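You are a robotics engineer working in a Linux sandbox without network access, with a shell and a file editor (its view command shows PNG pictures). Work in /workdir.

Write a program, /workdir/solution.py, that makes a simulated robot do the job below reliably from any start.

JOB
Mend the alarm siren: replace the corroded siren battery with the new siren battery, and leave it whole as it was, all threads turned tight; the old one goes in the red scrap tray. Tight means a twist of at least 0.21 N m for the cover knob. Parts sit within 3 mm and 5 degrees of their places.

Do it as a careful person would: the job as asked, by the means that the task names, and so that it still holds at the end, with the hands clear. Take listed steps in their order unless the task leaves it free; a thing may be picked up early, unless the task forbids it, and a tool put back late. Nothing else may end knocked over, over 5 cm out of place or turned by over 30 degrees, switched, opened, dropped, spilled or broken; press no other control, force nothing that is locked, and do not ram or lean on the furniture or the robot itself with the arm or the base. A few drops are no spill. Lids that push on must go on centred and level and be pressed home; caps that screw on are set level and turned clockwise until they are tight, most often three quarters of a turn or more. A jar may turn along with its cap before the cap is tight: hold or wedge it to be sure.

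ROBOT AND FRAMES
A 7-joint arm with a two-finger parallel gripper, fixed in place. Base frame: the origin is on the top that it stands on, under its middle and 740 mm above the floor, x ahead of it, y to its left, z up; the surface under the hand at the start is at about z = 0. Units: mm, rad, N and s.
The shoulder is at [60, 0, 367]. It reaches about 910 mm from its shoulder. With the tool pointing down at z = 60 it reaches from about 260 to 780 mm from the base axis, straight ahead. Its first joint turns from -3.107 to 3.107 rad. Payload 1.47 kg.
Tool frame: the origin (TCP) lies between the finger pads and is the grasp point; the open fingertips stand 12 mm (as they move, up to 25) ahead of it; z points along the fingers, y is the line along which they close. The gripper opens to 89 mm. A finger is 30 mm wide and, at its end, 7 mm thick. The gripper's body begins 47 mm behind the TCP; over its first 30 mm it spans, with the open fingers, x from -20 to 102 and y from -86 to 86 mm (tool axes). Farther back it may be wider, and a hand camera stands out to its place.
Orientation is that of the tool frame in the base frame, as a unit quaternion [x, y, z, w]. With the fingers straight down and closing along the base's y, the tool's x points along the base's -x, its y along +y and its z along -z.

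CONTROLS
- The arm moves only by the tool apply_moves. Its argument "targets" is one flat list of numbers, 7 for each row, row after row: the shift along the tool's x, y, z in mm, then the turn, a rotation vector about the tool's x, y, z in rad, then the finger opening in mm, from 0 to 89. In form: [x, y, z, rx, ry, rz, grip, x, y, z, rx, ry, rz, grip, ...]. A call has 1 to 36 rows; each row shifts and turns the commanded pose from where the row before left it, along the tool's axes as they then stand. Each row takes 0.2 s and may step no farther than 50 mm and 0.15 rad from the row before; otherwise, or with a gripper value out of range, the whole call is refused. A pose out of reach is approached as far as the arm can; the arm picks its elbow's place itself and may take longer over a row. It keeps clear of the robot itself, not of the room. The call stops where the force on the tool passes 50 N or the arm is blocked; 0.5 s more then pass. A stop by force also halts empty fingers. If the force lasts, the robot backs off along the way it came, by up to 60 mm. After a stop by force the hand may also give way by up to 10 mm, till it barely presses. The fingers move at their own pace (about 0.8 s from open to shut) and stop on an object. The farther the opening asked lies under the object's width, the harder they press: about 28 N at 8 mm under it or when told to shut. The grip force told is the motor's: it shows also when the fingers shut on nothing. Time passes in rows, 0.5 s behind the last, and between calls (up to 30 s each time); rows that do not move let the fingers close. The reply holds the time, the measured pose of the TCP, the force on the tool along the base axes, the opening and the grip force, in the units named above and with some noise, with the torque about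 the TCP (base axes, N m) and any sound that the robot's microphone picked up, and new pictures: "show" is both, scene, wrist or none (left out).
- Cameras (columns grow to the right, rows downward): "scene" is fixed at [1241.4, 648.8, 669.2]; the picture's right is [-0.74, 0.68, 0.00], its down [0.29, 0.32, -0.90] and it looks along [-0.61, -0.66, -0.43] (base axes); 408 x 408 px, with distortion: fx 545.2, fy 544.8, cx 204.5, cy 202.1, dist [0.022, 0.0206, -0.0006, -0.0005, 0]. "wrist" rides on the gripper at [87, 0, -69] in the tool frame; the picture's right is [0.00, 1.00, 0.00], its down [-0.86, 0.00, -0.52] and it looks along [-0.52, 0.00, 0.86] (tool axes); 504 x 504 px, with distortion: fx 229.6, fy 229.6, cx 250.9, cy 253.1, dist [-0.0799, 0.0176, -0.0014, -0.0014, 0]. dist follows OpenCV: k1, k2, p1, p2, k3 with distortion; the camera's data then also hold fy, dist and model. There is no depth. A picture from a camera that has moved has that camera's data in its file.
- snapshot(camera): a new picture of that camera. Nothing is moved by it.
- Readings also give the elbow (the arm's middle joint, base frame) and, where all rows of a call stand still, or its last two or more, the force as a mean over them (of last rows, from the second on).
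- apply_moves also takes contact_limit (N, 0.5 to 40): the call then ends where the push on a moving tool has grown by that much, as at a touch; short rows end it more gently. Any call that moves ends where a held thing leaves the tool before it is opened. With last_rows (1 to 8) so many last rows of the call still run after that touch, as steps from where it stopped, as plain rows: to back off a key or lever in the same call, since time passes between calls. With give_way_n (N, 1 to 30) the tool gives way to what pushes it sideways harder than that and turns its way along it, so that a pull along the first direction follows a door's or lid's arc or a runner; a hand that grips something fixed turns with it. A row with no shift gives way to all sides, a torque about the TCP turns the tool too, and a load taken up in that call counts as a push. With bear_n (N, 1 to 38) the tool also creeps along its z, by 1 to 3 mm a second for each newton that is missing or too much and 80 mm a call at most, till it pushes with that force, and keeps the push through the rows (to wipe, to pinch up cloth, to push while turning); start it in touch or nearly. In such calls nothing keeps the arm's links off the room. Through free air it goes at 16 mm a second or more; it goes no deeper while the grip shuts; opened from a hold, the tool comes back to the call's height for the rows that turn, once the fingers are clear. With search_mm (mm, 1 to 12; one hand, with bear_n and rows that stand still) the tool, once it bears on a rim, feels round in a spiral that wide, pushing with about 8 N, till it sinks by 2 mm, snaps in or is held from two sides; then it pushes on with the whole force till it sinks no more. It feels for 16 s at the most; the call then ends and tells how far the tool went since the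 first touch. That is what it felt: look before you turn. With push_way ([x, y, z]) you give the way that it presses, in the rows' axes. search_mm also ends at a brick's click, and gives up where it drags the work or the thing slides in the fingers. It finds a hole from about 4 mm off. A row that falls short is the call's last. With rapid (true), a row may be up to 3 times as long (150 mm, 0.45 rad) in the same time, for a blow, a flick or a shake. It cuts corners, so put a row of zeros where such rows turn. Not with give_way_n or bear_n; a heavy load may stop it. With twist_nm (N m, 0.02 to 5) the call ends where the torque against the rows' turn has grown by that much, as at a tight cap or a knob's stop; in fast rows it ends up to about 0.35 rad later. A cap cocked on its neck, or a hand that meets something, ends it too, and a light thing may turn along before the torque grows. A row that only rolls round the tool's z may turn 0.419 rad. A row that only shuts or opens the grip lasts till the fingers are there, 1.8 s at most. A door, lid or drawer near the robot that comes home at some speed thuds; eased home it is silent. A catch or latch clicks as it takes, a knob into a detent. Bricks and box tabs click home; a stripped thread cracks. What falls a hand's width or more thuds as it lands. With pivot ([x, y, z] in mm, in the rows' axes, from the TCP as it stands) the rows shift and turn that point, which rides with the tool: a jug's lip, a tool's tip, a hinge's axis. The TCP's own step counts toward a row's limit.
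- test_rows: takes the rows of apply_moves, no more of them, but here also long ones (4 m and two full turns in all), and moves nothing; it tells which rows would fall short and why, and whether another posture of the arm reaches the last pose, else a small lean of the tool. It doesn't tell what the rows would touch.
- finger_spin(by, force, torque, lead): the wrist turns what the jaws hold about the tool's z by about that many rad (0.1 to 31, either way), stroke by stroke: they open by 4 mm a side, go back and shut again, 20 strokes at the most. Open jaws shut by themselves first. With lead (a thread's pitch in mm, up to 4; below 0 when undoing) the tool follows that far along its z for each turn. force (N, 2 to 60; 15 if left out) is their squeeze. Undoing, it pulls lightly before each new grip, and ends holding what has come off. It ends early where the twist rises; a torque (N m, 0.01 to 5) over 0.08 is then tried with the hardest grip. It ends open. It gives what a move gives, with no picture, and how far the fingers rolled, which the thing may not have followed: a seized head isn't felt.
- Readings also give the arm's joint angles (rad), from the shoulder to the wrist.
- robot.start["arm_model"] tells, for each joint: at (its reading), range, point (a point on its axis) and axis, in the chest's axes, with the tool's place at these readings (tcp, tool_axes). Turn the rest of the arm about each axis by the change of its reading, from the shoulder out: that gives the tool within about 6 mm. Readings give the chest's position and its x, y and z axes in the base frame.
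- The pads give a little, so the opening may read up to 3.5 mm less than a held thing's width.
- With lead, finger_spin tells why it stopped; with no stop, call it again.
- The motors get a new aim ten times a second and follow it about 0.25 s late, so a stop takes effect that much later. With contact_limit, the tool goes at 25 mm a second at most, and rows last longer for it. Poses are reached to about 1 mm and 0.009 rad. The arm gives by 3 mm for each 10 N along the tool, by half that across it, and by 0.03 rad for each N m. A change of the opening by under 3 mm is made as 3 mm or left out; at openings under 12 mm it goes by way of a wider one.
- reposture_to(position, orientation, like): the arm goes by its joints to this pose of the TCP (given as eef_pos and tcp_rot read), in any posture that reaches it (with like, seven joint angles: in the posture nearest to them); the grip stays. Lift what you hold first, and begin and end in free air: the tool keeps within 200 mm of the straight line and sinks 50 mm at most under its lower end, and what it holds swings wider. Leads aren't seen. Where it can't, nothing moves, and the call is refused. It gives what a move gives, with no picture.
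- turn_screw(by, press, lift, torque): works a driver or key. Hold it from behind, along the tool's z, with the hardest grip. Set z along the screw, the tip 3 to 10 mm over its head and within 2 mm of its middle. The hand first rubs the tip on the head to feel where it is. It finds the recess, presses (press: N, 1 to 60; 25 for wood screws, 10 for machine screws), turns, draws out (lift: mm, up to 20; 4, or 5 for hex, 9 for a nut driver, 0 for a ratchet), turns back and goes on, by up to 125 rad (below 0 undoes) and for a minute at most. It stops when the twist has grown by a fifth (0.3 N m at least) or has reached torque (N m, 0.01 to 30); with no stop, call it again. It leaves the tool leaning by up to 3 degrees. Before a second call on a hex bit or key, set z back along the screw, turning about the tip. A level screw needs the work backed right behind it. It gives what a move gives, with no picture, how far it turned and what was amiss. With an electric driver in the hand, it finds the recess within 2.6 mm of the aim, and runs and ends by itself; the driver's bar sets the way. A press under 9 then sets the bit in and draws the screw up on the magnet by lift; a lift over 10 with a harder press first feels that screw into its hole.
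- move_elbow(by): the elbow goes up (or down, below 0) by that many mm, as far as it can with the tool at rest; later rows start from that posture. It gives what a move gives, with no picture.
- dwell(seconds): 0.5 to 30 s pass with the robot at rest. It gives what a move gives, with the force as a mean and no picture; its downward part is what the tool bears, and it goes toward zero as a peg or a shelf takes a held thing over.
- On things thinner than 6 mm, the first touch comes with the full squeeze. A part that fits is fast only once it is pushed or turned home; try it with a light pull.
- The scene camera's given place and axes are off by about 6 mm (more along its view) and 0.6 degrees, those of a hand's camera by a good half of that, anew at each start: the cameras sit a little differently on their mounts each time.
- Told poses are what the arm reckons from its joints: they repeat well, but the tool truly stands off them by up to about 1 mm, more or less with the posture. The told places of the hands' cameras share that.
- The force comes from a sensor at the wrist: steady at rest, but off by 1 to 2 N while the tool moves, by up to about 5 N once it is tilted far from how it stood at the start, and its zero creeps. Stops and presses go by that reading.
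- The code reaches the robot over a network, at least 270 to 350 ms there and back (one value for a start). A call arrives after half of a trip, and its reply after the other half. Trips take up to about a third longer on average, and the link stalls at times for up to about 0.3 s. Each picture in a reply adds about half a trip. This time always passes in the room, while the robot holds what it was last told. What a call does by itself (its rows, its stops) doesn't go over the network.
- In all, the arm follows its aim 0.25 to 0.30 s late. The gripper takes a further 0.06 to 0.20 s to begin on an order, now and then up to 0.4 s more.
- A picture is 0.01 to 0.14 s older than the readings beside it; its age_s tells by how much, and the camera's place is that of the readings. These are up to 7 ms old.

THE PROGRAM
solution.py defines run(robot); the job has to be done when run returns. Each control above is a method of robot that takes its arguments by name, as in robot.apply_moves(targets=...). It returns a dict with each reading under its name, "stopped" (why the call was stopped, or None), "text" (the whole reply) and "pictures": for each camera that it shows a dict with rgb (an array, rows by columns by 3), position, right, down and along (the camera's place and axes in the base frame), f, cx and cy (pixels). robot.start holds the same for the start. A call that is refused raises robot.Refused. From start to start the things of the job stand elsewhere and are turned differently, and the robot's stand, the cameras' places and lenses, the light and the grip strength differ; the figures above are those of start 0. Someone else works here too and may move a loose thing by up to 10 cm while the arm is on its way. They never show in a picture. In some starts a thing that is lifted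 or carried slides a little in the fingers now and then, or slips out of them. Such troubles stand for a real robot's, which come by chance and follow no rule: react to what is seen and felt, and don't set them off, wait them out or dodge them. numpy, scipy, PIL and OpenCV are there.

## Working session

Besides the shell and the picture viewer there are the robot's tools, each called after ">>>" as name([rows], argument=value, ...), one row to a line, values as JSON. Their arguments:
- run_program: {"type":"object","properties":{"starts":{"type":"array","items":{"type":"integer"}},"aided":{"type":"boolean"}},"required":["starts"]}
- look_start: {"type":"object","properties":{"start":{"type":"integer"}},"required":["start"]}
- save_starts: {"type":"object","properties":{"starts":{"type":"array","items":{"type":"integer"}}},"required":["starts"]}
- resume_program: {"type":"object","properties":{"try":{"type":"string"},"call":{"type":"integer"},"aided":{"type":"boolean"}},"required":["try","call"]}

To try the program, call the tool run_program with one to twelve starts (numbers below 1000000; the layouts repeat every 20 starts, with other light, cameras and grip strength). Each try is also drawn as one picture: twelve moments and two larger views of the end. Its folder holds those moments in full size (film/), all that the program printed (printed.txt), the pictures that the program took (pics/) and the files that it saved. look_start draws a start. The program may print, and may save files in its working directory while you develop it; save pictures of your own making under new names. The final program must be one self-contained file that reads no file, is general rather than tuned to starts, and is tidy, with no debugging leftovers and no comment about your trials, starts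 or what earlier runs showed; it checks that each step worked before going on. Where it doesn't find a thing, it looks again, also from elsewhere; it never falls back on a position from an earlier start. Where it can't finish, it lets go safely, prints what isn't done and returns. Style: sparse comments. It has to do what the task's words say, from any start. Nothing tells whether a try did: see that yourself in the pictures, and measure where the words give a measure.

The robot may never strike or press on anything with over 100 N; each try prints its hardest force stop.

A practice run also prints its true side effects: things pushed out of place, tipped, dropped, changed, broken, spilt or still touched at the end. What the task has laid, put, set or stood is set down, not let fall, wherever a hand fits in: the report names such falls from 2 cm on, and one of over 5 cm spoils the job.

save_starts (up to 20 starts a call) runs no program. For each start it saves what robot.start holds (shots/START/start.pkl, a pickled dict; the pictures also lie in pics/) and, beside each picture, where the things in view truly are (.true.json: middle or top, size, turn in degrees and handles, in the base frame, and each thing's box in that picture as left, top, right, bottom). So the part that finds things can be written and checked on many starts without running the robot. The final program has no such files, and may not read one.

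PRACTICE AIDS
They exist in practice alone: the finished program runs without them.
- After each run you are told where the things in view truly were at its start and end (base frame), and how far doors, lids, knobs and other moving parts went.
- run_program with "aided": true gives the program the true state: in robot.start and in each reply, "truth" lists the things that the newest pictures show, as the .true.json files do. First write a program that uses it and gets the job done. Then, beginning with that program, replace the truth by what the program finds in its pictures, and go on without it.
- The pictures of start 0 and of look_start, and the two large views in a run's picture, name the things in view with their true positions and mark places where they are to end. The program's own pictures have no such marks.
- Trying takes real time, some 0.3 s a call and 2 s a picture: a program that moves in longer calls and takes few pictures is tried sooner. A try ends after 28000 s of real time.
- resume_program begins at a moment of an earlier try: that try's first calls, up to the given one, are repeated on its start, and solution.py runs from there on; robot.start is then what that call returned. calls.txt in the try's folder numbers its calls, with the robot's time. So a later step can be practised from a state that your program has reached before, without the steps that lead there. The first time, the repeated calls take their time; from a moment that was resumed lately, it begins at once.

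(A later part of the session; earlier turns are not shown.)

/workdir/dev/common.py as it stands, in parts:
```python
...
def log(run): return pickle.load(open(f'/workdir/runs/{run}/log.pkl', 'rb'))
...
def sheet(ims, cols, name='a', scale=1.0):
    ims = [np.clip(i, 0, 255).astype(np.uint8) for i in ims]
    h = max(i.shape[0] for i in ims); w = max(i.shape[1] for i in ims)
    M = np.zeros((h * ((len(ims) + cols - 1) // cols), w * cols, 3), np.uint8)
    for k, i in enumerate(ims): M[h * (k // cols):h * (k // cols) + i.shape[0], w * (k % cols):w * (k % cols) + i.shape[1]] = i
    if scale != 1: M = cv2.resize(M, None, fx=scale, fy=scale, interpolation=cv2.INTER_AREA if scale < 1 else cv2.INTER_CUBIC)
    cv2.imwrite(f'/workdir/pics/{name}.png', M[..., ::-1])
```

View /workdir/pics/a.png

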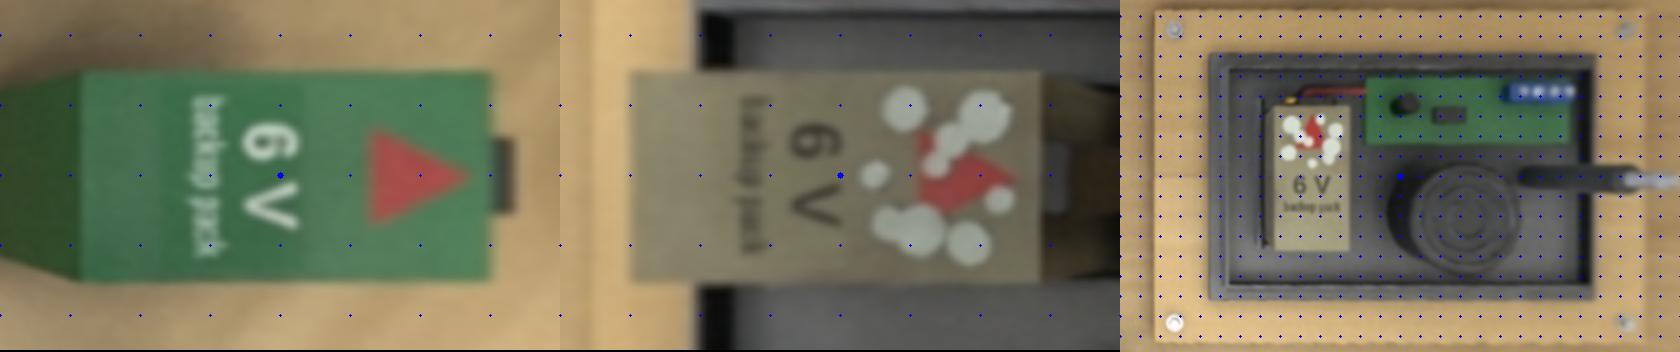

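```bash
cd /workdir/dev; ls -la; for f in p0_head.py k_tmp.py p2_geo.py p2b_shapes.py p3_view.py; do echo "#### $f"; cat $f; done
```

```text
total 128
drwxr-xr-x 2 agent agent 4096 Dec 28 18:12 .
drwxr-xr-x 7 agent agent 4096 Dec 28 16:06 ..
-rw-r--r-- 1 agent agent 6196 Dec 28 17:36 c1.py
-rw-r--r-- 1 agent agent 1453 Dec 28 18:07 col.py
-rw-r--r-- 1 agent agent 1073 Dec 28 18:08 common.py
-rw-r--r-- 1 agent agent  755 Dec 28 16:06 e1.py
-rw-r--r-- 1 agent agent 1249 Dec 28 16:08 e2.py
-rw-r--r-- 1 agent agent  412 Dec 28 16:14 e3.py
-rw-r--r-- 1 agent agent 1108 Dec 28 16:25 e4.py
-rw-r--r-- 1 agent agent 1623 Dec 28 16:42 e5.py
-rw-r--r-- 1 agent agent 1310 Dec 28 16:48 e6.py
-rw-r--r-- 1 agent agent  759 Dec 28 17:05 e7.py
-rw-r--r-- 1 agent agent  754 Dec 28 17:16 e8.py
-rw-r--r-- 1 agent agent  681 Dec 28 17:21 e9.py
-rw-r--r-- 1 agent agent  258 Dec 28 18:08 k_tmp.py
-rw-r--r-- 1 agent agent 2846 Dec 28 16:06 lib0.py
-rw-r--r-- 1 agent agent 4042 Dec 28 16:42 lib1.py
-rw-r--r-- 1 agent agent  421 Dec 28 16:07 mont.py
-rw-r--r-- 1 agent agent 1177 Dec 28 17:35 ortho.py
-rw-r--r-- 1 agent agent  371 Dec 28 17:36 p0_head.py
-rw-r--r-- 1 agent agent 1289 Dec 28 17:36 p2_geo.py
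-rw-r--r-- 1 agent agent 1325 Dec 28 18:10 p2b_shapes.py
-rw-r--r-- 1 agent agent 8171 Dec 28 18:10 p3_view.py
-rw-r--r-- 1 agent agent 4803 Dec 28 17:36 p6_arm.py
-rw-r--r-- 1 agent agent 1505 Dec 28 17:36 spy.py
-rw-r--r-- 1 agent agent 1113 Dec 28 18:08 t1.py
-rw-r--r-- 1 agent agent  759 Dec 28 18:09 t2.py
-rw-r--r-- 1 agent agent 2923 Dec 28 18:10 t3.py
-rw-r--r-- 1 agent agent 1428 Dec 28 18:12 t4.py
#### p0_head.py
"""Replaces the siren's battery: knob off, cover off, swap, cover on, knob tight.

Lengths are in mm and angles in rad. A pose is a 4 x 4 matrix. The siren's frame lies on the table
under the middle of the cover, with x toward the knob.
"""
import math

import cv2
import numpy as np
from scipy.optimize import least_squares
from scipy.spatial.transform import Rotation

#### k_tmp.py
OPEN = 89.0
WRIST = (247.0, 76.0)
WRIST_REACH = 635.0
WOOD_RGB = np.array([178.0, 151.0, 108.0])
BODY_EDGE = (27.0, 0.0, -41.0)
def tip_reach(width):
    return float(np.interp(width, (0, 15, 32, 46, 60, 75, 89), (25.5, 25.5, 24.8, 23.4, 21.3, 17.6, 12.4)))
#### p2_geo.py
class Trouble(Exception):
    """A step that could not be done."""


def wrap(angle):
    return (angle + math.pi) % (2 * math.pi) - math.pi


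def pose(at=(0, 0, 0), turn=(0, 0, 0)):
    T = np.eye(4)
    T[:3, :3] = cv2.Rodrigues(np.array(turn, float))[0]
    T[:3, 3] = at
    return T


def flat(x, y, z=0.0, yaw=0.0):
    return pose((x, y, z), (0, 0, yaw))


def hang(at, yaw, lean=(0, 0, 0)):
    """Tool pose with the fingers down and x along yaw, then leant by a level rotation vector."""
    return pose(at, lean) @ flat(0, 0, 0, yaw) @ np.diag([1.0, -1.0, -1.0, 1.0])


def yaw_and_lean(T):
    axis = np.cross([0, 0, -1.0], T[:3, 2])
    sine = np.linalg.norm(axis)
    lean = axis / max(sine, 1e-9) * math.atan2(sine, -T[2, 2])
    x = pose(turn=-lean)[:3, :3] @ T[:3, 0]
    return math.atan2(x[1], x[0]), lean


def yaw_of(T):
    return math.atan2(T[1, 0], T[0, 0])


def tilt_of(T):
    return math.acos(np.clip(T[2, 2], -1, 1))


def rotvec(T):
    return Rotation.from_matrix(T[:3, :3]).as_rotvec()


def carry(T, points):
    return np.asarray(points, float) @ T[:3, :3].T + T[:3, 3]


def inv(T):
    return np.linalg.inv(T)


def at_height(T, z):
    T = T.copy()
    T[2, 3] = z
    return T


def apart(A, B):
    return float(np.linalg.norm(A[:2, 3] - B[:2, 3]))


#### p2b_shapes.py
def drum(radius, z0, z1, x=0.0, y=0.0):
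    angles = np.linspace(0, 2 * math.pi, 24, endpoint=False)
    return np.array([(x + radius * math.cos(a), y + radius * math.sin(a), z) for a in angles for z in {z0, z1}])


def slab(half_x, half_y, z0, z1, corner=0.0):
    """A box with rounded upright edges."""
    angles = np.linspace(0, math.pi / 2, 5 if corner else 1)
    return np.array([(sx * (half_x - corner + corner * math.cos(a)), sy * (half_y - corner + corner * math.sin(a)), z)
                     for a in angles for sx in (1, -1) for sy in (1, -1) for z in {z0, z1}])


def pillow(half_x, half_y, z0, z1, corner):
    """A box with rounded upright and top edges."""
    layers = [slab(half_x, half_y, z0, z0, corner)]
    for a in np.linspace(0, math.pi / 2, 4):
        less, z = corner * (1 - math.cos(a)), z1 - corner * (1 - math.sin(a))
        layers.append(slab(half_x - less, half_y - less, z, z, corner - less + 0.01))
    return np.vstack(layers)


class Part:
    """A convex piece of one colour, whose outline is sharp above a given height."""

    def __init__(self, colour, corners, sharp_above=-math.inf):
        self.colour, self.corners, self.sharp_above = colour, corners, sharp_above

    def moved(self, x, z):
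        return Part(self.colour, self.corners + (x, 0, z), self.sharp_above + z)


#### p3_view.py
def shades(rgb):
    """Redness over green, greenness over blue (both as logarithms) and brightness."""
    log = np.log(np.maximum(rgb, 0) + 4)
    return log[..., 0] - log[..., 1], log[..., 1] - log[..., 2], rgb.max(-1)


COLOURS = {
    "wood": lambda a, b, v: (a > 0.085) & (a < 0.29) & (b > 0.19) & (b < 0.62) & (v > 70),
    "white": lambda a, b, v: (a > -0.08) & (a < 0.11) & (b > -0.05) & (b < 0.21) & (v > 95),
    "orange": lambda a, b, v: (a > 0.36) & (b > 0.42) & (b > 0.55 * a) & (v > 45),
    "red": lambda a, b, v: (a > 0.5) & (b < 0.45 * a) & (v > 35),
    "green": lambda a, b, v: (a < -0.14) & (b > 0.1) & (v > 25),
    "olive": lambda a, b, v: (a > -0.08) & (a < 0.1) & (b > 0.13) & (b < 0.7) & (v > 45),
    "black": lambda a, b, v: v < 62,
    "dark": lambda a, b, v: v < 110,
    "steel": lambda a, b, v: (abs(a) < 0.11) & (b < 0.13) & (v > 80),
}


def is_colour(name, rgb):
    return COLOURS[name](*shades(rgb))


class Camera:
    """Brightness and colour balance of a camera, and how it really sits on its mount."""

    def __init__(self, picture, tool=None):
        axes = np.column_stack([picture["right"], picture["down"], picture["along"]])
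        told = pose(picture["position"], Rotation.from_matrix(axes).as_rotvec())
        self.told = told if tool is None else inv(tool) @ told
        self.mount = self.told
        self.gain = np.ones(3, np.float32)
        self.balance([picture["rgb"]])

    def balance(self, images):
        pixels = np.vstack([cv2.blur(rgb, (5, 5))[::4, ::4].reshape(-1, 3) for rgb in images]).astype(np.float32)
        a, b, v = shades(pixels)
        wood = pixels[(a > 0.04) & (a < 0.34) & (b > 0.2) & (b < 0.52) & (v > 70)]
        if len(wood) > 200:
            self.gain = (WOOD_RGB / np.median(wood, 0)).astype(np.float32)


class View:
    def __init__(self, picture, camera, tool=None, width=None):
        self.camera, self.tool, self.width = camera, tool, width
        self.raw = picture["rgb"]
        self.rgb = cv2.GaussianBlur(self.raw.astype(np.float32), (0, 0), 0.6) * camera.gain
        self.focal = np.array([picture["f"], picture.get("fy", picture["f"])])
        self.centre = np.array([picture["cx"], picture["cy"]])
        self.dist = np.array(picture.get("dist", np.zeros(5)), float)
        self.masks = {}
        self.clear = self.unblocked()

    @property
    def eye(self):
        return self.camera.mount if self.tool is None else self.tool @ self.camera.mount

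    def plane(self, points):
        local = carry(inv(self.eye), points)
        return local[..., :2] / np.maximum(local[..., 2:], 1e-3)

    def project(self, points):
        xy = self.plane(points)
        xy = xy / np.maximum(1, np.linalg.norm(xy, axis=-1, keepdims=True) / 3)
        x, y = xy[..., 0], xy[..., 1]
        k1, k2, p1, p2, k3 = self.dist
        r = x * x + y * y
        radial = 1 + r * (k1 + r * (k2 + r * k3))
        bent = np.stack([x * radial + 2 * p1 * x * y + p2 * (r + 2 * x * x),
                         y * radial + p1 * (r + 2 * y * y) + 2 * p2 * x * y], -1)
        return bent * self.focal + self.centre

    def ground(self, pixel, z):
        """Where a pixel's ray meets the level z, or None."""
        matrix = np.array([[self.focal[0], 0, self.centre[0]], [0, self.focal[1], self.centre[1]], [0, 0, 1]])
        xy = cv2.undistortPoints(np.array([[pixel]], float), matrix, self.dist)[0, 0]
        ray, origin = self.eye[:3, :3] @ [*xy, 1], self.eye[:3, 3]
        return origin + ray * (z - origin[2]) / ray[2] if ray[2] < -0.12 and origin[2] > z else None

    def paint(self, image, points, value):
        hull = cv2.convexHull(self.project(points).astype(np.float32))
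        cv2.fillConvexPoly(image, np.round(hull * 16).astype(np.int32), value, shift=4)

    def unblocked(self):
        """The pixels that the hand itself does not hide."""
        clear = np.zeros(self.raw.shape[:2], np.uint8)
        clear[2:-2, 2:-2] = 1
        if self.tool is not None:
            half, tip = self.width / 2, tip_reach(self.width)
            for side in (1, -1):
                pad = [(x, side * y, z) for x in (-16, 16) for y, z in
                       ((half - 1, tip + 1), (half + 9, tip + 1), (half + 16, tip - 22), (half + 20, tip - 62), (half - 1, tip - 62))]
                link = [(x, side * y, z) for x in (-18, 18) for y, z in
                        ((half + 2, tip - 38), (half + 26, tip - 34), (half + 52, -44), (90, -75), (8, -75))]
                self.paint(clear, carry(self.tool, pad), 0)
                self.paint(clear, carry(self.tool, link), 0)
            clear[int(self.project(carry(self.tool, BODY_EDGE))[1]):] = 0
        return clear

    def mask(self, colour):
        if colour not in self.masks:
            self.masks[colour] = is_colour(colour, self.rgb).astype(np.uint8) & self.clear
        return self.masks[colour]

    def at(self, image, pixels):
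        size = np.array(image.shape[1::-1])
        index = np.clip(np.round(pixels), 0, size - 1).astype(int)
        return image[index[..., 1], index[..., 0]]

    def blobs(self, colour):
        """Middle and area of each patch of a colour."""
        mask = cv2.morphologyEx(self.mask(colour), cv2.MORPH_CLOSE, np.ones((3, 3), np.uint8))
        _, _, stats, middles = cv2.connectedComponentsWithStats(mask)
        return [(m, s[cv2.CC_STAT_AREA]) for m, s in zip(middles[1:], stats[1:]) if s[cv2.CC_STAT_AREA] >= 8]

    def area(self, points):
        return cv2.contourArea(cv2.convexHull(self.project(points).astype(np.float32)))

    def outline(self, T, corners, spacing):
        """Points on a convex part's outline (in its own frame), their pixels and outward normals."""
        ring = cv2.convexHull(self.plane(carry(T, corners)).astype(np.float32), returnPoints=False)[:, 0]
        loop = corners[np.append(ring, ring[0])]
        pixels = self.project(carry(T, loop))
        run = np.append(0, np.cumsum(np.linalg.norm(np.diff(pixels, axis=0), axis=1)))
        marks = np.linspace(0, run[-1], int(np.clip(run[-1] / spacing, 12, 160)), endpoint=False)
        points, ahead, behind = (np.column_stack([np.interp((marks + shift) % run[-1], run, c) for c in loop.T])
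                                 for shift in (0, 0.7, -0.7))
        here = self.project(carry(T, points))
        along = self.project(carry(T, ahead)) - self.project(carry(T, behind))
        normals = along[:, ::-1] * [1, -1] / np.maximum(np.linalg.norm(along, axis=1, keepdims=True), 1e-9)
        return points, here, normals * np.sign(np.sum(normals * (here - here.mean(0))))

    def edges(self, T, part, span):
        """Looks across the expected outline for where the part's colour ends."""
        points, pixels, normals = self.outline(T, part.corners, 3.0)
        steps = np.arange(-span - 3, span + 3.01, 0.5)
        line = (pixels[:, None] + normals[:, None] * steps[:, None]).astype(np.float32)
        rgb = cv2.remap(self.rgb, line[..., 0], line[..., 1], cv2.INTER_LINEAR)
        clear = self.at(self.clear, line) > 0
        count = len(steps) - 12

        def shifted(array, by):
            return array[:, 6 + by:6 + by + count]

        inner = is_colour(part.colour, (shifted(rgb, -3) + shifted(rgb, -4) + shifted(rgb, -5)) / 3)
        outer = is_colour(part.colour, (shifted(rgb, 3) + shifted(rgb, 4) + shifted(rgb, 5)) / 3)
        seen = shifted(clear, -4) & shifted(clear, 3) & (points[:, 2:] > part.sharp_above)
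        slope = np.linalg.norm(shifted(rgb, 1) - shifted(rgb, -1), axis=-1)
        peak = np.zeros_like(seen)
        peak[:, 1:-1] = (slope[:, 1:-1] >= slope[:, :-2]) & (slope[:, 1:-1] > slope[:, 2:])
        offsets = steps[6:-6]
        worth = (inner & ~outer & seen & peak) * np.sqrt(slope) / (1 + (offsets / (span + 1)) ** 2)
        rows = np.flatnonzero(worth.max(1) > 1.5)
        best = worth[rows].argmax(1)
        left, top, right = (slope[rows, best + k] for k in (-1, 0, 1))
        found = offsets[best] + 0.25 * (left - right) / np.minimum(left - 2 * top + right, -1e-6)
        visible = int(seen[:, count // 2].sum())
        return points[rows], pixels[rows] + normals[rows] * found[:, None], normals[rows], visible
```

```bash
cd /workdir/dev; for f in p6_arm.py spy.py c1.py common.py t3.py; do echo "#### $f"; cat $f; done; nproc; free -g
```

```text
#### p6_arm.py
class Arm:
    """Turns poses into rows and keeps track of the commanded pose, which rows count from."""

    def __init__(self, robot):
        self.robot = robot
        start = robot.start
        self.shoulder = np.add(start["chest position"], start["arm_model"]["point"][1])
        self.read(start)
        self.aim = self.tool.copy()
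        self.grip = OPEN

    def read(self, reply):
        self.reply = reply
        self.tool = pose(reply["eef_pos"], Rotation.from_quat(reply["tcp_rot"]).as_rotvec())
        self.force = np.array(reply.get("mean force", reply["force"]))
        self.width = reply["gripper_width"]
        self.stopped = reply["stopped"]

    def bearing(self, at):
        return math.atan2(at[1] - self.shoulder[1], at[0] - self.shoulder[0])

    def radius(self, at):
        return math.hypot(at[0] - self.shoulder[0], at[1] - self.shoulder[1])

    def wrist_turn(self, at, yaw):
        """The wrist's turn from the middle of its range, which ends short of half a turn."""
        return wrap(yaw - self.bearing(at))

    def lean_for(self, at):
        """The least outward lean that brings a point within reach."""
        for lean in np.arange(0, 0.9, 0.02):
            s, c = math.sin(lean), math.cos(lean)
            out = self.radius(at) - WRIST[0] * s - WRIST[1] * c
            up = at[2] + WRIST[0] * c - WRIST[1] * s - self.shoulder[2]
            if math.hypot(out, up) < WRIST_REACH:
                break
        b = self.bearing(at)
        return lean * np.array([math.sin(b), -math.cos(b), 0])

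    def over(self, xy, z, yaw):
        at = (xy[0], xy[1], z)
        return hang(at, yaw, self.lean_for(at))

    def path(self, goal, step):
        a, b = self.aim[:3, 3], goal[:3, 3]
        (yaw_a, lean_a), (yaw_b, lean_b) = yaw_and_lean(self.aim), yaw_and_lean(goal)
        turn = wrap(yaw_b - yaw_a)
        joint = self.reply["joint angles"][6]
        ends = wrap(self.wrist_turn(a, yaw_a) + joint) - joint + turn - wrap(self.bearing(b) - self.bearing(a))
        if abs(ends) > math.pi and abs(turn) > 0.1:
            turn -= math.copysign(2 * math.pi, ends)
        count = max(1, math.ceil(np.linalg.norm(b - a) / step),
                    math.ceil((abs(turn) + np.linalg.norm(lean_b - lean_a)) / 0.14))
        return [hang(a + f * (b - a), yaw_a + f * turn, lean_a + f * (lean_b - lean_a))
                for f in np.arange(1, count + 1) / count]

    def send(self, poses, **options):
        rows = []
        for T in poses:
            change = inv(self.aim) @ T
            rows += [*change[:3, 3], *rotvec(change), self.grip]
            self.aim = T
        self.read(self.robot.apply_moves(targets=[float(v) for v in rows], **options))

    def move(self, goal, grip=None, step=45.0, rest=0, **options):
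        """Goes straight to a pose. False if something stopped the tool on the way."""
        if grip is not None:
            self.grip = grip
        origin = self.aim[:3, 3]
        poses = self.path(goal, step) + [goal] * rest
        show = options.pop("show", "none")
        for first in range(0, len(poses), 36):
            self.send(poses[first:first + 36], show=show if first + 36 >= len(poses) else "none", **options)
            if self.stopped:
                break
        miss = inv(self.aim) @ self.tool
        if self.stopped:
            way = goal[:3, 3] - origin
            way = way / max(np.linalg.norm(way), 1e-6)
            self.aim = pose(origin + way * ((self.tool[:3, 3] - origin) @ way), rotvec(goal))
            miss = inv(self.aim) @ self.tool
            if np.linalg.norm(miss[:3, 3]) > 2 or np.linalg.norm(rotvec(miss)) > 0.02:
                self.aim = self.tool.copy()
        elif np.linalg.norm(self.force[:2]) < 2.5:
            trust = 1.0 if np.linalg.norm(miss[:3, 3]) > 1.8 else 0.35
            self.aim = self.aim @ pose(trust * miss[:3, 3], trust * rotvec(miss))
        return not self.stopped

    def reach(self, goal, within=0.5, **options):
        """Moves, then corrects what the joints' play left over."""
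        clear = self.move(goal, **options)
        for _ in range(3):
            miss = self.tool[:3, 3] - goal[:3, 3]
            if not clear or np.linalg.norm(miss[:2]) < within:
                break
            self.send([pose(-0.9 * miss) @ self.aim])
            self.aim = pose(self.tool[:3, 3], rotvec(self.aim))
        return clear

    def to_height(self, z, **options):
        return self.move(at_height(self.aim, z), **options)

    def fingers(self, opening, **options):
        self.grip = opening
        self.send([self.aim], **options)

    def spin(self, **options):
        self.read(self.robot.finger_spin(**options))
        self.aim = self.tool.copy()
        self.grip = 0.0 if self.reply["finger_force"] > 5 else self.width


#### spy.py
import pickle as _pk
class Spy:
    """Development wrapper: logs every call."""
    def __init__(s, robot):
        s._r = robot; s.start = robot.start; s.Refused = robot.Refused; s.log = [('start', {}, robot.start)]; s.tag = ''; s.T = {}; s.note(robot.start)
        s.lines = open('trace.txt', 'w')
    def note(s, rep):
        for t in rep.get('truth', []): s.T[t['name']] = t
    def __getattr__(s, name):
        f = getattr(s._r, name)
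        def call(**kw):
            rep = f(**kw); s.log.append((s.tag, dict(kw, call=name), rep)); s.note(rep)
            if 'eef_pos' in rep:
                R = Rotation.from_quat(rep['tcp_rot']).as_matrix()
                o = {k: v for k, v in kw.items() if k != 'targets' and v != 'none'}
                tr = ' '.join('%s%s/%d/%d' % (t['name'][:3], [int(v) for v in t['centre']], t['yaw'], t['tilt']) for t in rep.get('truth', []) if 'centre' in t and t['name'] != 'leaflet')
                print(len(s.log) - 1, s.tag, 't%.0f' % rep['time_s'], rep['eef_pos'], 'yaw%.1f' % math.degrees(math.atan2(R[1, 0], R[0, 0])), R[:2, 2].round(3).tolist(), 'F', rep['force'], 'Tz', rep['torque'][2], 'w', rep['gripper_width'], rep['finger_force'], 'j7', rep['joint angles'][6], o or '', rep.get('fingers rolled', ''), (rep['stopped'] or '')[:110], '|', tr, *[l for l in rep['text'].split('\n') if l.startswith(('sound', 'heard'))], file=s.lines, flush=True)
            return rep
        return call
    def dump(s):
        _pk.dump(s.log, open('log.pkl', 'wb'))
#### c1.py
def run(robot):
    r = Spy(robot)
    try: flow(r)
    except Trouble as e: print('TROUBLE', e)
    finally: r.dump()

def flow(r):
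    a = Arm(r); d = math.radians
    def tp(n):
        t = r.T[n]; T = flat(*t['centre'][:2], t['foot_top_z'][0], d(t['yaw']))
        if 'battery' in n: T = T @ flat(0, -2, 0, math.pi / 2)
        return T
    def tag(t): r.tag = t
    def pick_yaw(xy, yaws): return min(yaws, key=lambda y: abs(a.wrist_turn(xy, y)))
    S = tp('siren cover'); S[2, 3] = 0; c = S[:2, 3]; sy = yaw_of(S); K = S @ flat(62, 0)
    a.to_height(max(330, a.tool[2, 3]))
    tag('survey')
    for u in (135, 45, -45, -135): a.move(a.over(c, 290, a.bearing(c) + d(u)), show='both' if u == 135 else 'wrist')
    tag('calib')
    m = carry(S, (35, 0, 0))
    for u in (-135, -45, 45, 135): a.move(a.over(m, 150, a.bearing(m) + d(u)), show='wrist')
    tray = np.array(r.T['scrap']['top'][:2]); bat = tp('new siren battery')[:2, 3]
    def spot(others, rad):
        best = None
        for x in range(-260, 261, 20):
            for y in range(-320, -100, 20):
                p = carry(S, (x, y, 0))[:2]; rr = a.radius(p)
                if not 330 < rr < 620 or y > -85 - rad[1] - 25: continue
                if any(np.linalg.norm(p - o) < rad[0] + q for o, q in others): continue
                cost = math.hypot(x, y)
                if best is None or cost < best[0]: best = cost, p
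        return best[1]
    cs = spot([(tray, 110), (bat, 90)], (115, 60)); ks = spot([(tray, 110), (bat, 70), (cs, 130)], (45, 45))
    def take(n, grip, z, yaws, high):
        for k in range(4):
            tag('look ' + n)
            T = tp(n)
            if r.T[n]['tilt'] > 8: raise Trouble(n + ' tilted %s' % r.T[n])
            y = pick_yaw(T[:2, 3], [yaw_of(T) + v for v in yaws]) if yaws else a.bearing(T[:2, 3])
            a.to_height(max(high, a.tool[2, 3]), grip=grip)
            a.move(a.over(T[:2, 3], max(high, a.tool[2, 3]), y), show='wrist')
            if apart(tp(n), T) > 2: print('moved', n, T[:2, 3], tp(n)[:2, 3], 'far'); continue
            a.reach(a.over(T[:2, 3], T[2, 3] + z + 42, y)); a.fingers(grip, show='wrist')
            if apart(tp(n), T) > 2: print('moved', n, T[:2, 3], tp(n)[:2, 3], 'near'); continue
            tag('take ' + n)
            a.to_height(T[2, 3] + z, step=6, contact_limit=5)
            a.fingers(0, show='wrist')
            if a.width > 20: return inv(a.tool) @ tp(n)
            print('missed', n, T[:2, 3], tp(n)[:2, 3])
        raise Trouble('take ' + n)
    def bring(n, goal, high, grip, z, yaws, taken=None, fit=False):
        for k in range(4):
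            H = taken if taken is not None and k == 0 else take(n, grip, z, yaws, 170)
            tag('carry ' + n)
            def held(w):
                h = inv(a.tool) @ tp(n)
                if a.width < 15 or np.linalg.norm(h[:3, 3] - H[:3, 3]) > 1.8: print('slip', n, w, 'w', a.width, (h[:3, 3] - H[:3, 3]).round(1), r.T[n]['centre'], r.T[n]['tilt'], 'call', len(r.log) - 1, a.stopped)
                return a.width > 15
            a.to_height(high, step=20, show='wrist')
            if not held('lift'): continue
            def tool_goal():
                G = goal(); h = inv(a.tool) @ tp(n)
                if 'knob' in n: return pose(G[:3, 3] + [0, 0, h[2, 3]]) @ hang((0, 0, 0), a.bearing(G[:2, 3])) @ pose((-h[0, 3] if abs(h[0, 3]) > 1.2 else 0, 0, 0))
                h0 = H.copy(); h0[:3, :3] = np.round(H[:3, :3]); h0[1, 3] = 0; h0[2, 3] = h[2, 3]; h0[0, 3] = h[0, 3] if abs(h[0, 3]) > 1.2 else 0
                T = G @ inv(h0)
                return pose(T[:3, 3], a.lean_for(T[:3, 3] + [0, 0, 20])) @ pose(turn=rotvec(T))
            G = tool_goal()
            U = a.over(G[:2, 3], high, yaw_and_lean(G)[0])
            a.move(U, step=30, show='wrist')
            if not held('carry'): continue
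            G = tool_goal()
            a.reach(at_height(G, G[2, 3] + (75 if fit and 'cover' == n[-5:] else 24)), step=20); a.fingers(0, show='wrist')
            if not held('lower'): continue
            tag('set ' + n)
            if fit and 'cover' == n[-5:]: a.reach(at_height(G, G[2, 3] + 24), step=10, contact_limit=5)
            a.to_height(G[2, 3] - 8, step=2, contact_limit=4)
            if fit and a.tool[2, 3] > G[2, 3] + 2.5:
                print('search', n, (a.tool[:3, 3] - G[:3, 3]).round(1), end=' ')
                a.send([a.aim] * 4, bear_n=6, search_mm=3); a.aim = a.tool.copy(); print((a.tool[:3, 3] - G[:3, 3]).round(1))
            a.fingers(0, show='wrist')
            if not held('set'): continue
            if fit and 'knob' in n: return
            a.fingers(grip); tag('left ' + n)
            a.to_height(a.tool[2, 3] + 42, show='wrist')
            return
        raise Trouble('bring ' + n)
    n = 'cover knob'
    tag('knob'); a.reach(a.over(K[:2, 3], 135, a.bearing(K[:2, 3])), grip=50); a.fingers(50, show='wrist')
    a.to_height(103, step=6, contact_limit=5, show='wrist')
    for i in range(5):
        a.spin(by=-28, force=20, lead=-1.0)
        if a.stopped: break
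    a.fingers(0, show='wrist')
    bring(n, lambda: flat(*ks), 150, 50, 26.5, None, taken=inv(a.tool) @ tp(n))
    bring('siren cover', lambda: flat(*cs, 0, sy), 185, 75, 86, (0, math.pi))
    tag('open')
    a.to_height(170)
    B = S @ flat(-55, 0, 16, math.pi / 2)
    a.move(a.over(carry(S, (-10, 0, 0)), 170, pick_yaw(c, [sy, sy + math.pi])), grip=89, show='both')
    def in_tray():
        t = np.array(r.T['scrap']['top'][:2]); b = a.bearing(t)
        if a.radius(t) > 700: t = t - 20 * np.array([math.cos(b), math.sin(b)])
        h = inv(a.tool) @ tp('corroded siren battery')
        return flat(*t, 4, b + (0 if h[0, 0] > 0 else math.pi))
    bring('corroded siren battery', in_tray, 135, 52, 43, (0, math.pi))
    bring('new siren battery', lambda: B, 135, 55, 43, (0, math.pi), fit=True)
    bring('siren cover', lambda: at_height(S, 16), 185, 75, 86, (0, math.pi), fit=True)
    bring(n, lambda: at_height(K, 82), 150, 50, 26.5, None, fit=True)
    tag('tight')
    for i in range(5):
        a.spin(by=31, force=20, lead=1.0, torque=0.3)
        if a.stopped: break
    a.to_height(140, show='wrist'); a.to_height(220, show='both')
#### common.py
import pickle, sys, os, math, numpy as np, cv2
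np.set_printoptions(precision=2, suppress=True, linewidth=220)
def load(*parts):
    g = {}
    exec(compile(''.join(open('/workdir/dev/' + p + '.py').read() for p in parts), 'parts', 'exec'), g)
    return g
def log(run): return pickle.load(open(f'/workdir/runs/{run}/log.pkl', 'rb'))
def truths(L):
    T = {}; out = []
    for tag, kw, r in L:
        T = dict(T)
        for t in r.get('truth', []): T[t['name']] = t
        out.append(T)
    return out
def sheet(ims, cols, name='a', scale=1.0):
    ims = [np.clip(i, 0, 255).astype(np.uint8) for i in ims]
    h = max(i.shape[0] for i in ims); w = max(i.shape[1] for i in ims)
    M = np.zeros((h * ((len(ims) + cols - 1) // cols), w * cols, 3), np.uint8)
    for k, i in enumerate(ims): M[h * (k // cols):h * (k // cols) + i.shape[0], w * (k % cols):w * (k % cols) + i.shape[1]] = i
    if scale != 1: M = cv2.resize(M, None, fx=scale, fy=scale, interpolation=cv2.INTER_AREA if scale < 1 else cv2.INTER_CUBIC)
    cv2.imwrite(f'/workdir/pics/{name}.png', M[..., ::-1])
#### t3.py
from common import *
globals().update(load('p0_head', 'k_tmp', 'p2_geo', 'p2b_shapes', 'p3_view'))
def tool(r): return pose(r['eef_pos'], Rotation.from_quat(r['tcp_rot']).as_rotvec())
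names = 'kr pr kz1 kx hx hy h0 hc cx cy cc sx sy sz sr pz'.split()
q0 = np.array([15.4, 3, 93, 62, 22, 22, -10, 5, 95, 60, 5, 113.5, 73.5, 12, 4.2, 93])
def model(q):
    kr, pr, kz1, kx, hx, hy, h0, hc, cx, cy, cc, sx, sy, sz, sr, pz = q
    return [Part('red', drum(kr, 76, kz1, kx), 88), Part('orange', pillow(hx, hy, 76, 102, hc) + (h0, 0, 0), 94), Part('white', pillow(cx, cy, 16, 76, cc), 68), Part('black', drum(pr, pz, pz, kx))] + [Part('steel', drum(sr, sz, sz, a * sx, b * sy)) for a in (1, -1) for b in (1, -1)]
D = []
for run in sys.argv[1:]:
    L = log(run); cam = Camera(L[0][2]['pictures']['wrist'], tool(L[0][2])); t = truths(L)[0]['siren cover']
    V = [View(r['pictures']['wrist'], cam, tool(r), r['gripper_width']) for tg, k, r in L if tg in ('survey', 'calib') and 'wrist' in r['pictures']]
    D.append((cam, V, flat(*t['centre'][:2], 0, math.radians(t['yaw']))))
x = np.concatenate([q0, np.zeros(9 * len(D))]); nq = len(q0)
def setup(x, i):
    cam, V, S = D[i]; u = x[nq + 9 * i:nq + 9 * i + 9]
    cam.mount = cam.told @ pose(u[:3], u[3:6] / 100); return V, S @ flat(u[6], u[7], 0, u[8] / 100)
for span in (8, 5, 3, 2, 2):
    obs = []; P = model(x[:nq])
    for i in range(len(D)):
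        V, S = setup(x, i)
        for j, v in enumerate(V):
            for k, p in enumerate(P):
                pts, px, n, vis = v.edges(S, p, span)
                if len(pts) < 4: continue
                dd = np.linalg.norm(pts[:, None] - p.corners[None], axis=-1); o = np.argsort(dd, 1)[:, :4]; w = 1 / (np.take_along_axis(dd, o, 1) + 1e-3); w /= w.sum(1, keepdims=True)
                obs.append((i, j, k, pts - (p.corners[o] * w[..., None]).sum(1), o, w, px, n))
    def res(x, split=False):
        P = model(x[:nq]); out = []; st = [setup(x, i) for i in range(len(D))]
        for i, j, k, off, o, w, px, n in obs:
            V, S = st[i]; out.append(((V[j].project(carry(S, off + (P[k].corners[o] * w[..., None]).sum(1))) - px) * n).sum(1))
        return out if split else np.concatenate(out + [(x[:nq] - q0) * 0.05])
    x = least_squares(res, x, loss='soft_l1', f_scale=0.4, max_nfev=8).x
print(dict(zip(names, x[:nq].round(2).tolist()))); print(x[nq:].reshape(-1, 9))
R = res(x, True)
for k in range(8):
    r = np.concatenate([a for a, o in zip(R, obs) if o[2] == k] + [[0]]); print(k, len(r), np.median(abs(r)).round(2), r.std().round(2))
ims = []; P = model(x[:nq])
for i, j in ((0, 1), (1, 4), (2, 5), (3, 6)):
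    V, S = setup(x, i); v = V[j]; im = cv2.resize(v.rgb, None, fx=2, fy=2, interpolation=cv2.INTER_CUBIC)
    for p in P:
        for u in v.outline(S, p.corners, 3)[1]: cv2.circle(im, tuple(np.round(u * 2 + .5).astype(int)), 1, (0, 0, 255), -1)
    ims.append(im[100:720, 50:950])
sheet(ims, 2)
2
               total        used        free      shared  buff/cache   available
Mem:               3           0           3           0           0           3
Swap:              0           0           0
```

```bash
cd /workdir/dev; cat > t5.py <<'E'
from common import *
L = log(sys.argv[1]); 
idx=[i for i,(t,k,r) in enumerate(L) if 'wrist' in r.get('pictures',{})]
print([(i,L[i][0]) for i in idx])
sel=[int(a) for a in sys.argv[2:]]
ims=[]
for i in sel:
    im=L[i][2]['pictures']['wrist']['rgb'].copy(); cv2.putText(im,'%d %s'%(i,L[i][0]),(5,495),0,0.5,(255,255,0),1); ims.append(im)
if ims: sheet(ims,4,scale=0.75)
E
python3 t5.py 012_start3 0 2 3 4 5 6 7 8 9; ls /workdir/runs; ls /workdir/shots/0 /workdir/shots/0/pics
```

```text
[(0, 'start'), (2, 'survey'), (3, 'survey'), (4, 'survey'), (5, 'survey'), (6, 'calib'), (7, 'calib'), (8, 'calib'), (9, 'calib'), (14, 'knob'), (15, 'knob'), (19, 'knob'), (20, 'carry cover knob'), (21, 'carry cover knob'), (23, 'carry cover knob'), (25, 'set cover knob'), (27, 'left cover knob'), (29, 'look siren cover'), (31, 'look siren cover'), (33, 'take siren cover'), (34, 'carry siren cover'), (35, 'carry siren cover'), (39, 'carry siren cover'), (41, 'set siren cover'), (43, 'left siren cover'), (45, 'open'), (47, 'look corroded siren battery'), (49, 'look corroded siren battery'), (51, 'take corroded siren battery'), (52, 'carry corroded siren battery'), (53, 'carry corroded siren battery'), (56, 'carry corroded siren battery'), (58, 'set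 corroded siren battery'), (60, 'left corroded siren battery'), (62, 'look new siren battery'), (65, 'look new siren battery'), (67, 'take new siren battery'), (68, 'carry new siren battery'), (69, 'carry new siren battery'), (74, 'carry new siren battery'), (76, 'set new siren battery'), (78, 'left new siren battery'), (80, 'look siren cover'), (85, 'look siren cover'), (87, 'take siren cover'), (88, 'carry siren cover'), (89, 'carry siren cover'), (92, 'carry siren cover'), (96, 'set siren cover'), (98, 'left siren cover'), (100, 'look cover knob'), (105, 'look cover knob'), (107, 'take cover knob'), (109, 'look cover knob'), (111, 'look cover knob'), (113, 'take cover knob'), (114, 'carry cover knob'), (115, 'carry cover knob'), (117, 'carry cover knob'), (119, 'set cover knob'), (123, 'tight'), (124, 'tight')]
002_start1
003_start0
004_start0
005_start0
006_start0
007_start0
008_start0
009_start0
010_start0
011_start0
012_start1
012_start3
012_start5
012_start6
/workdir/shots/0:
pics
start.pkl

/workdir/shots/0/pics:
000_scene.json
000_scene.png
000_scene.true.json
000_wrist.json
000_wrist.png
000_wrist.true.json
```

View /workdir/pics/a.png

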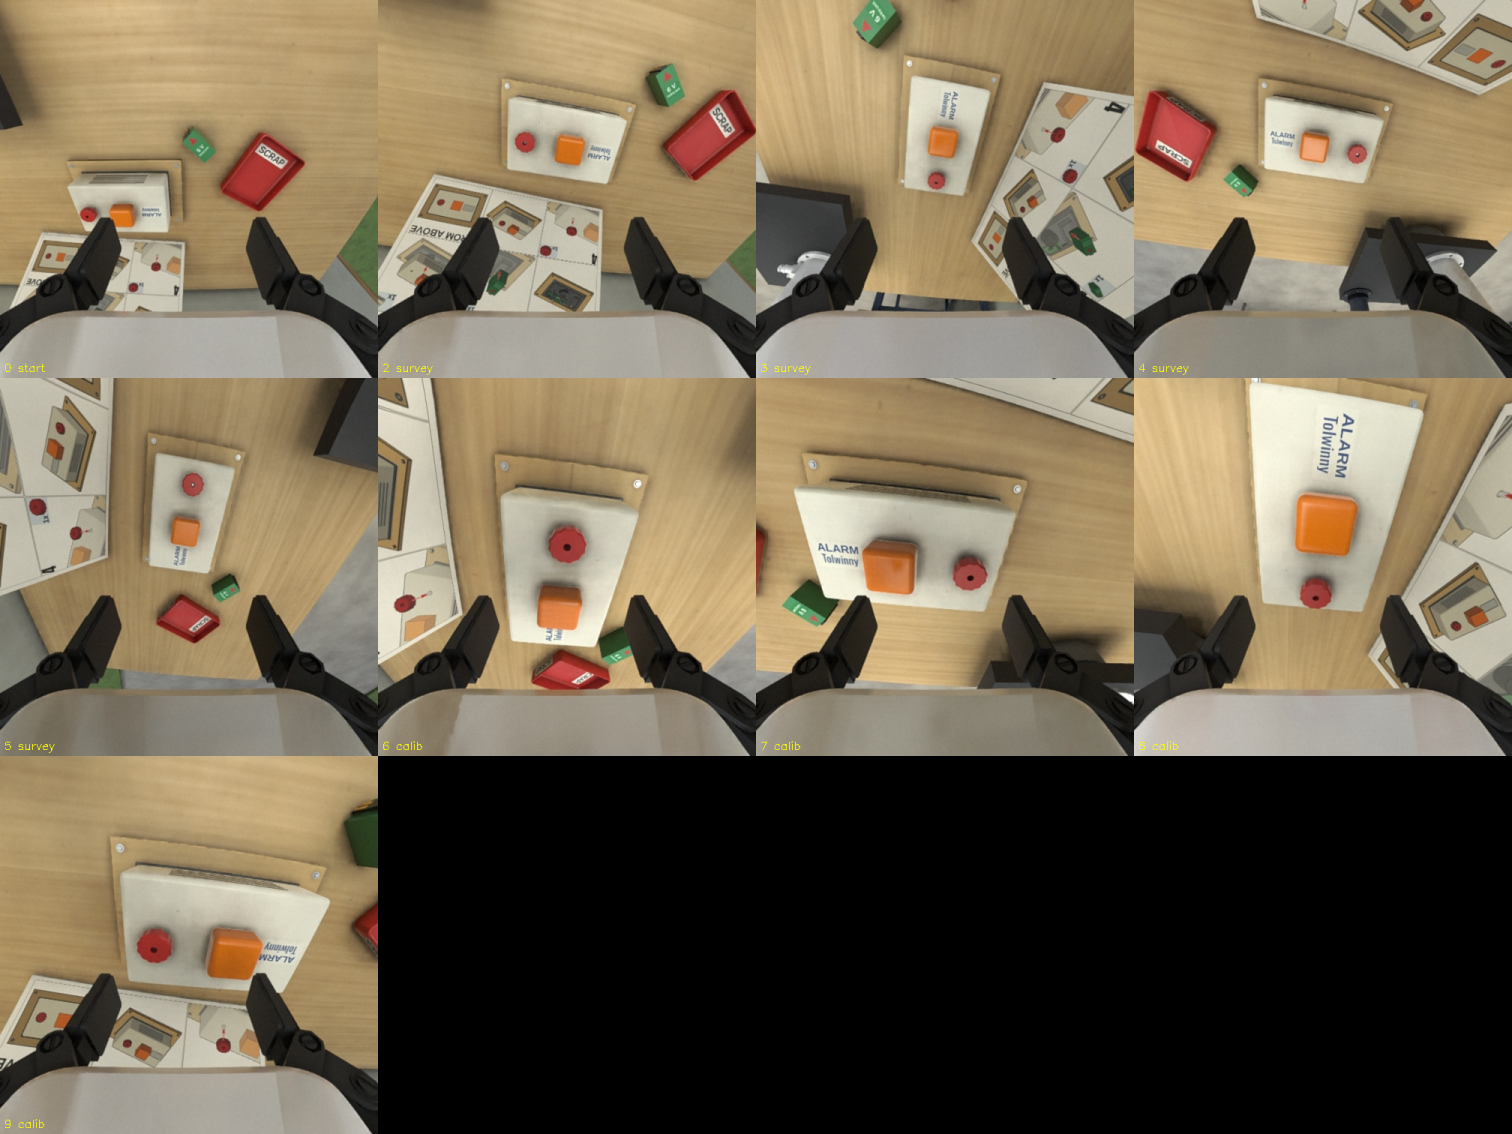

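```bash
cd /workdir/dev; python3 t5.py 012_start3 14 15 19 20 23 25 27 29 31 33 34 39 >/dev/null; cp ../pics/a.png ../pics/b.png;  python3 t5.py 012_start3 45 47 49 51 52 53 56 58 60 62 65 67 >/dev/null; cp ../pics/a.png ../pics/c.png; python3 t5.py 012_start3 68 69 74 76 78 92 96 98 107 115 119 123 >/dev/null
```

```text
(no output)
```

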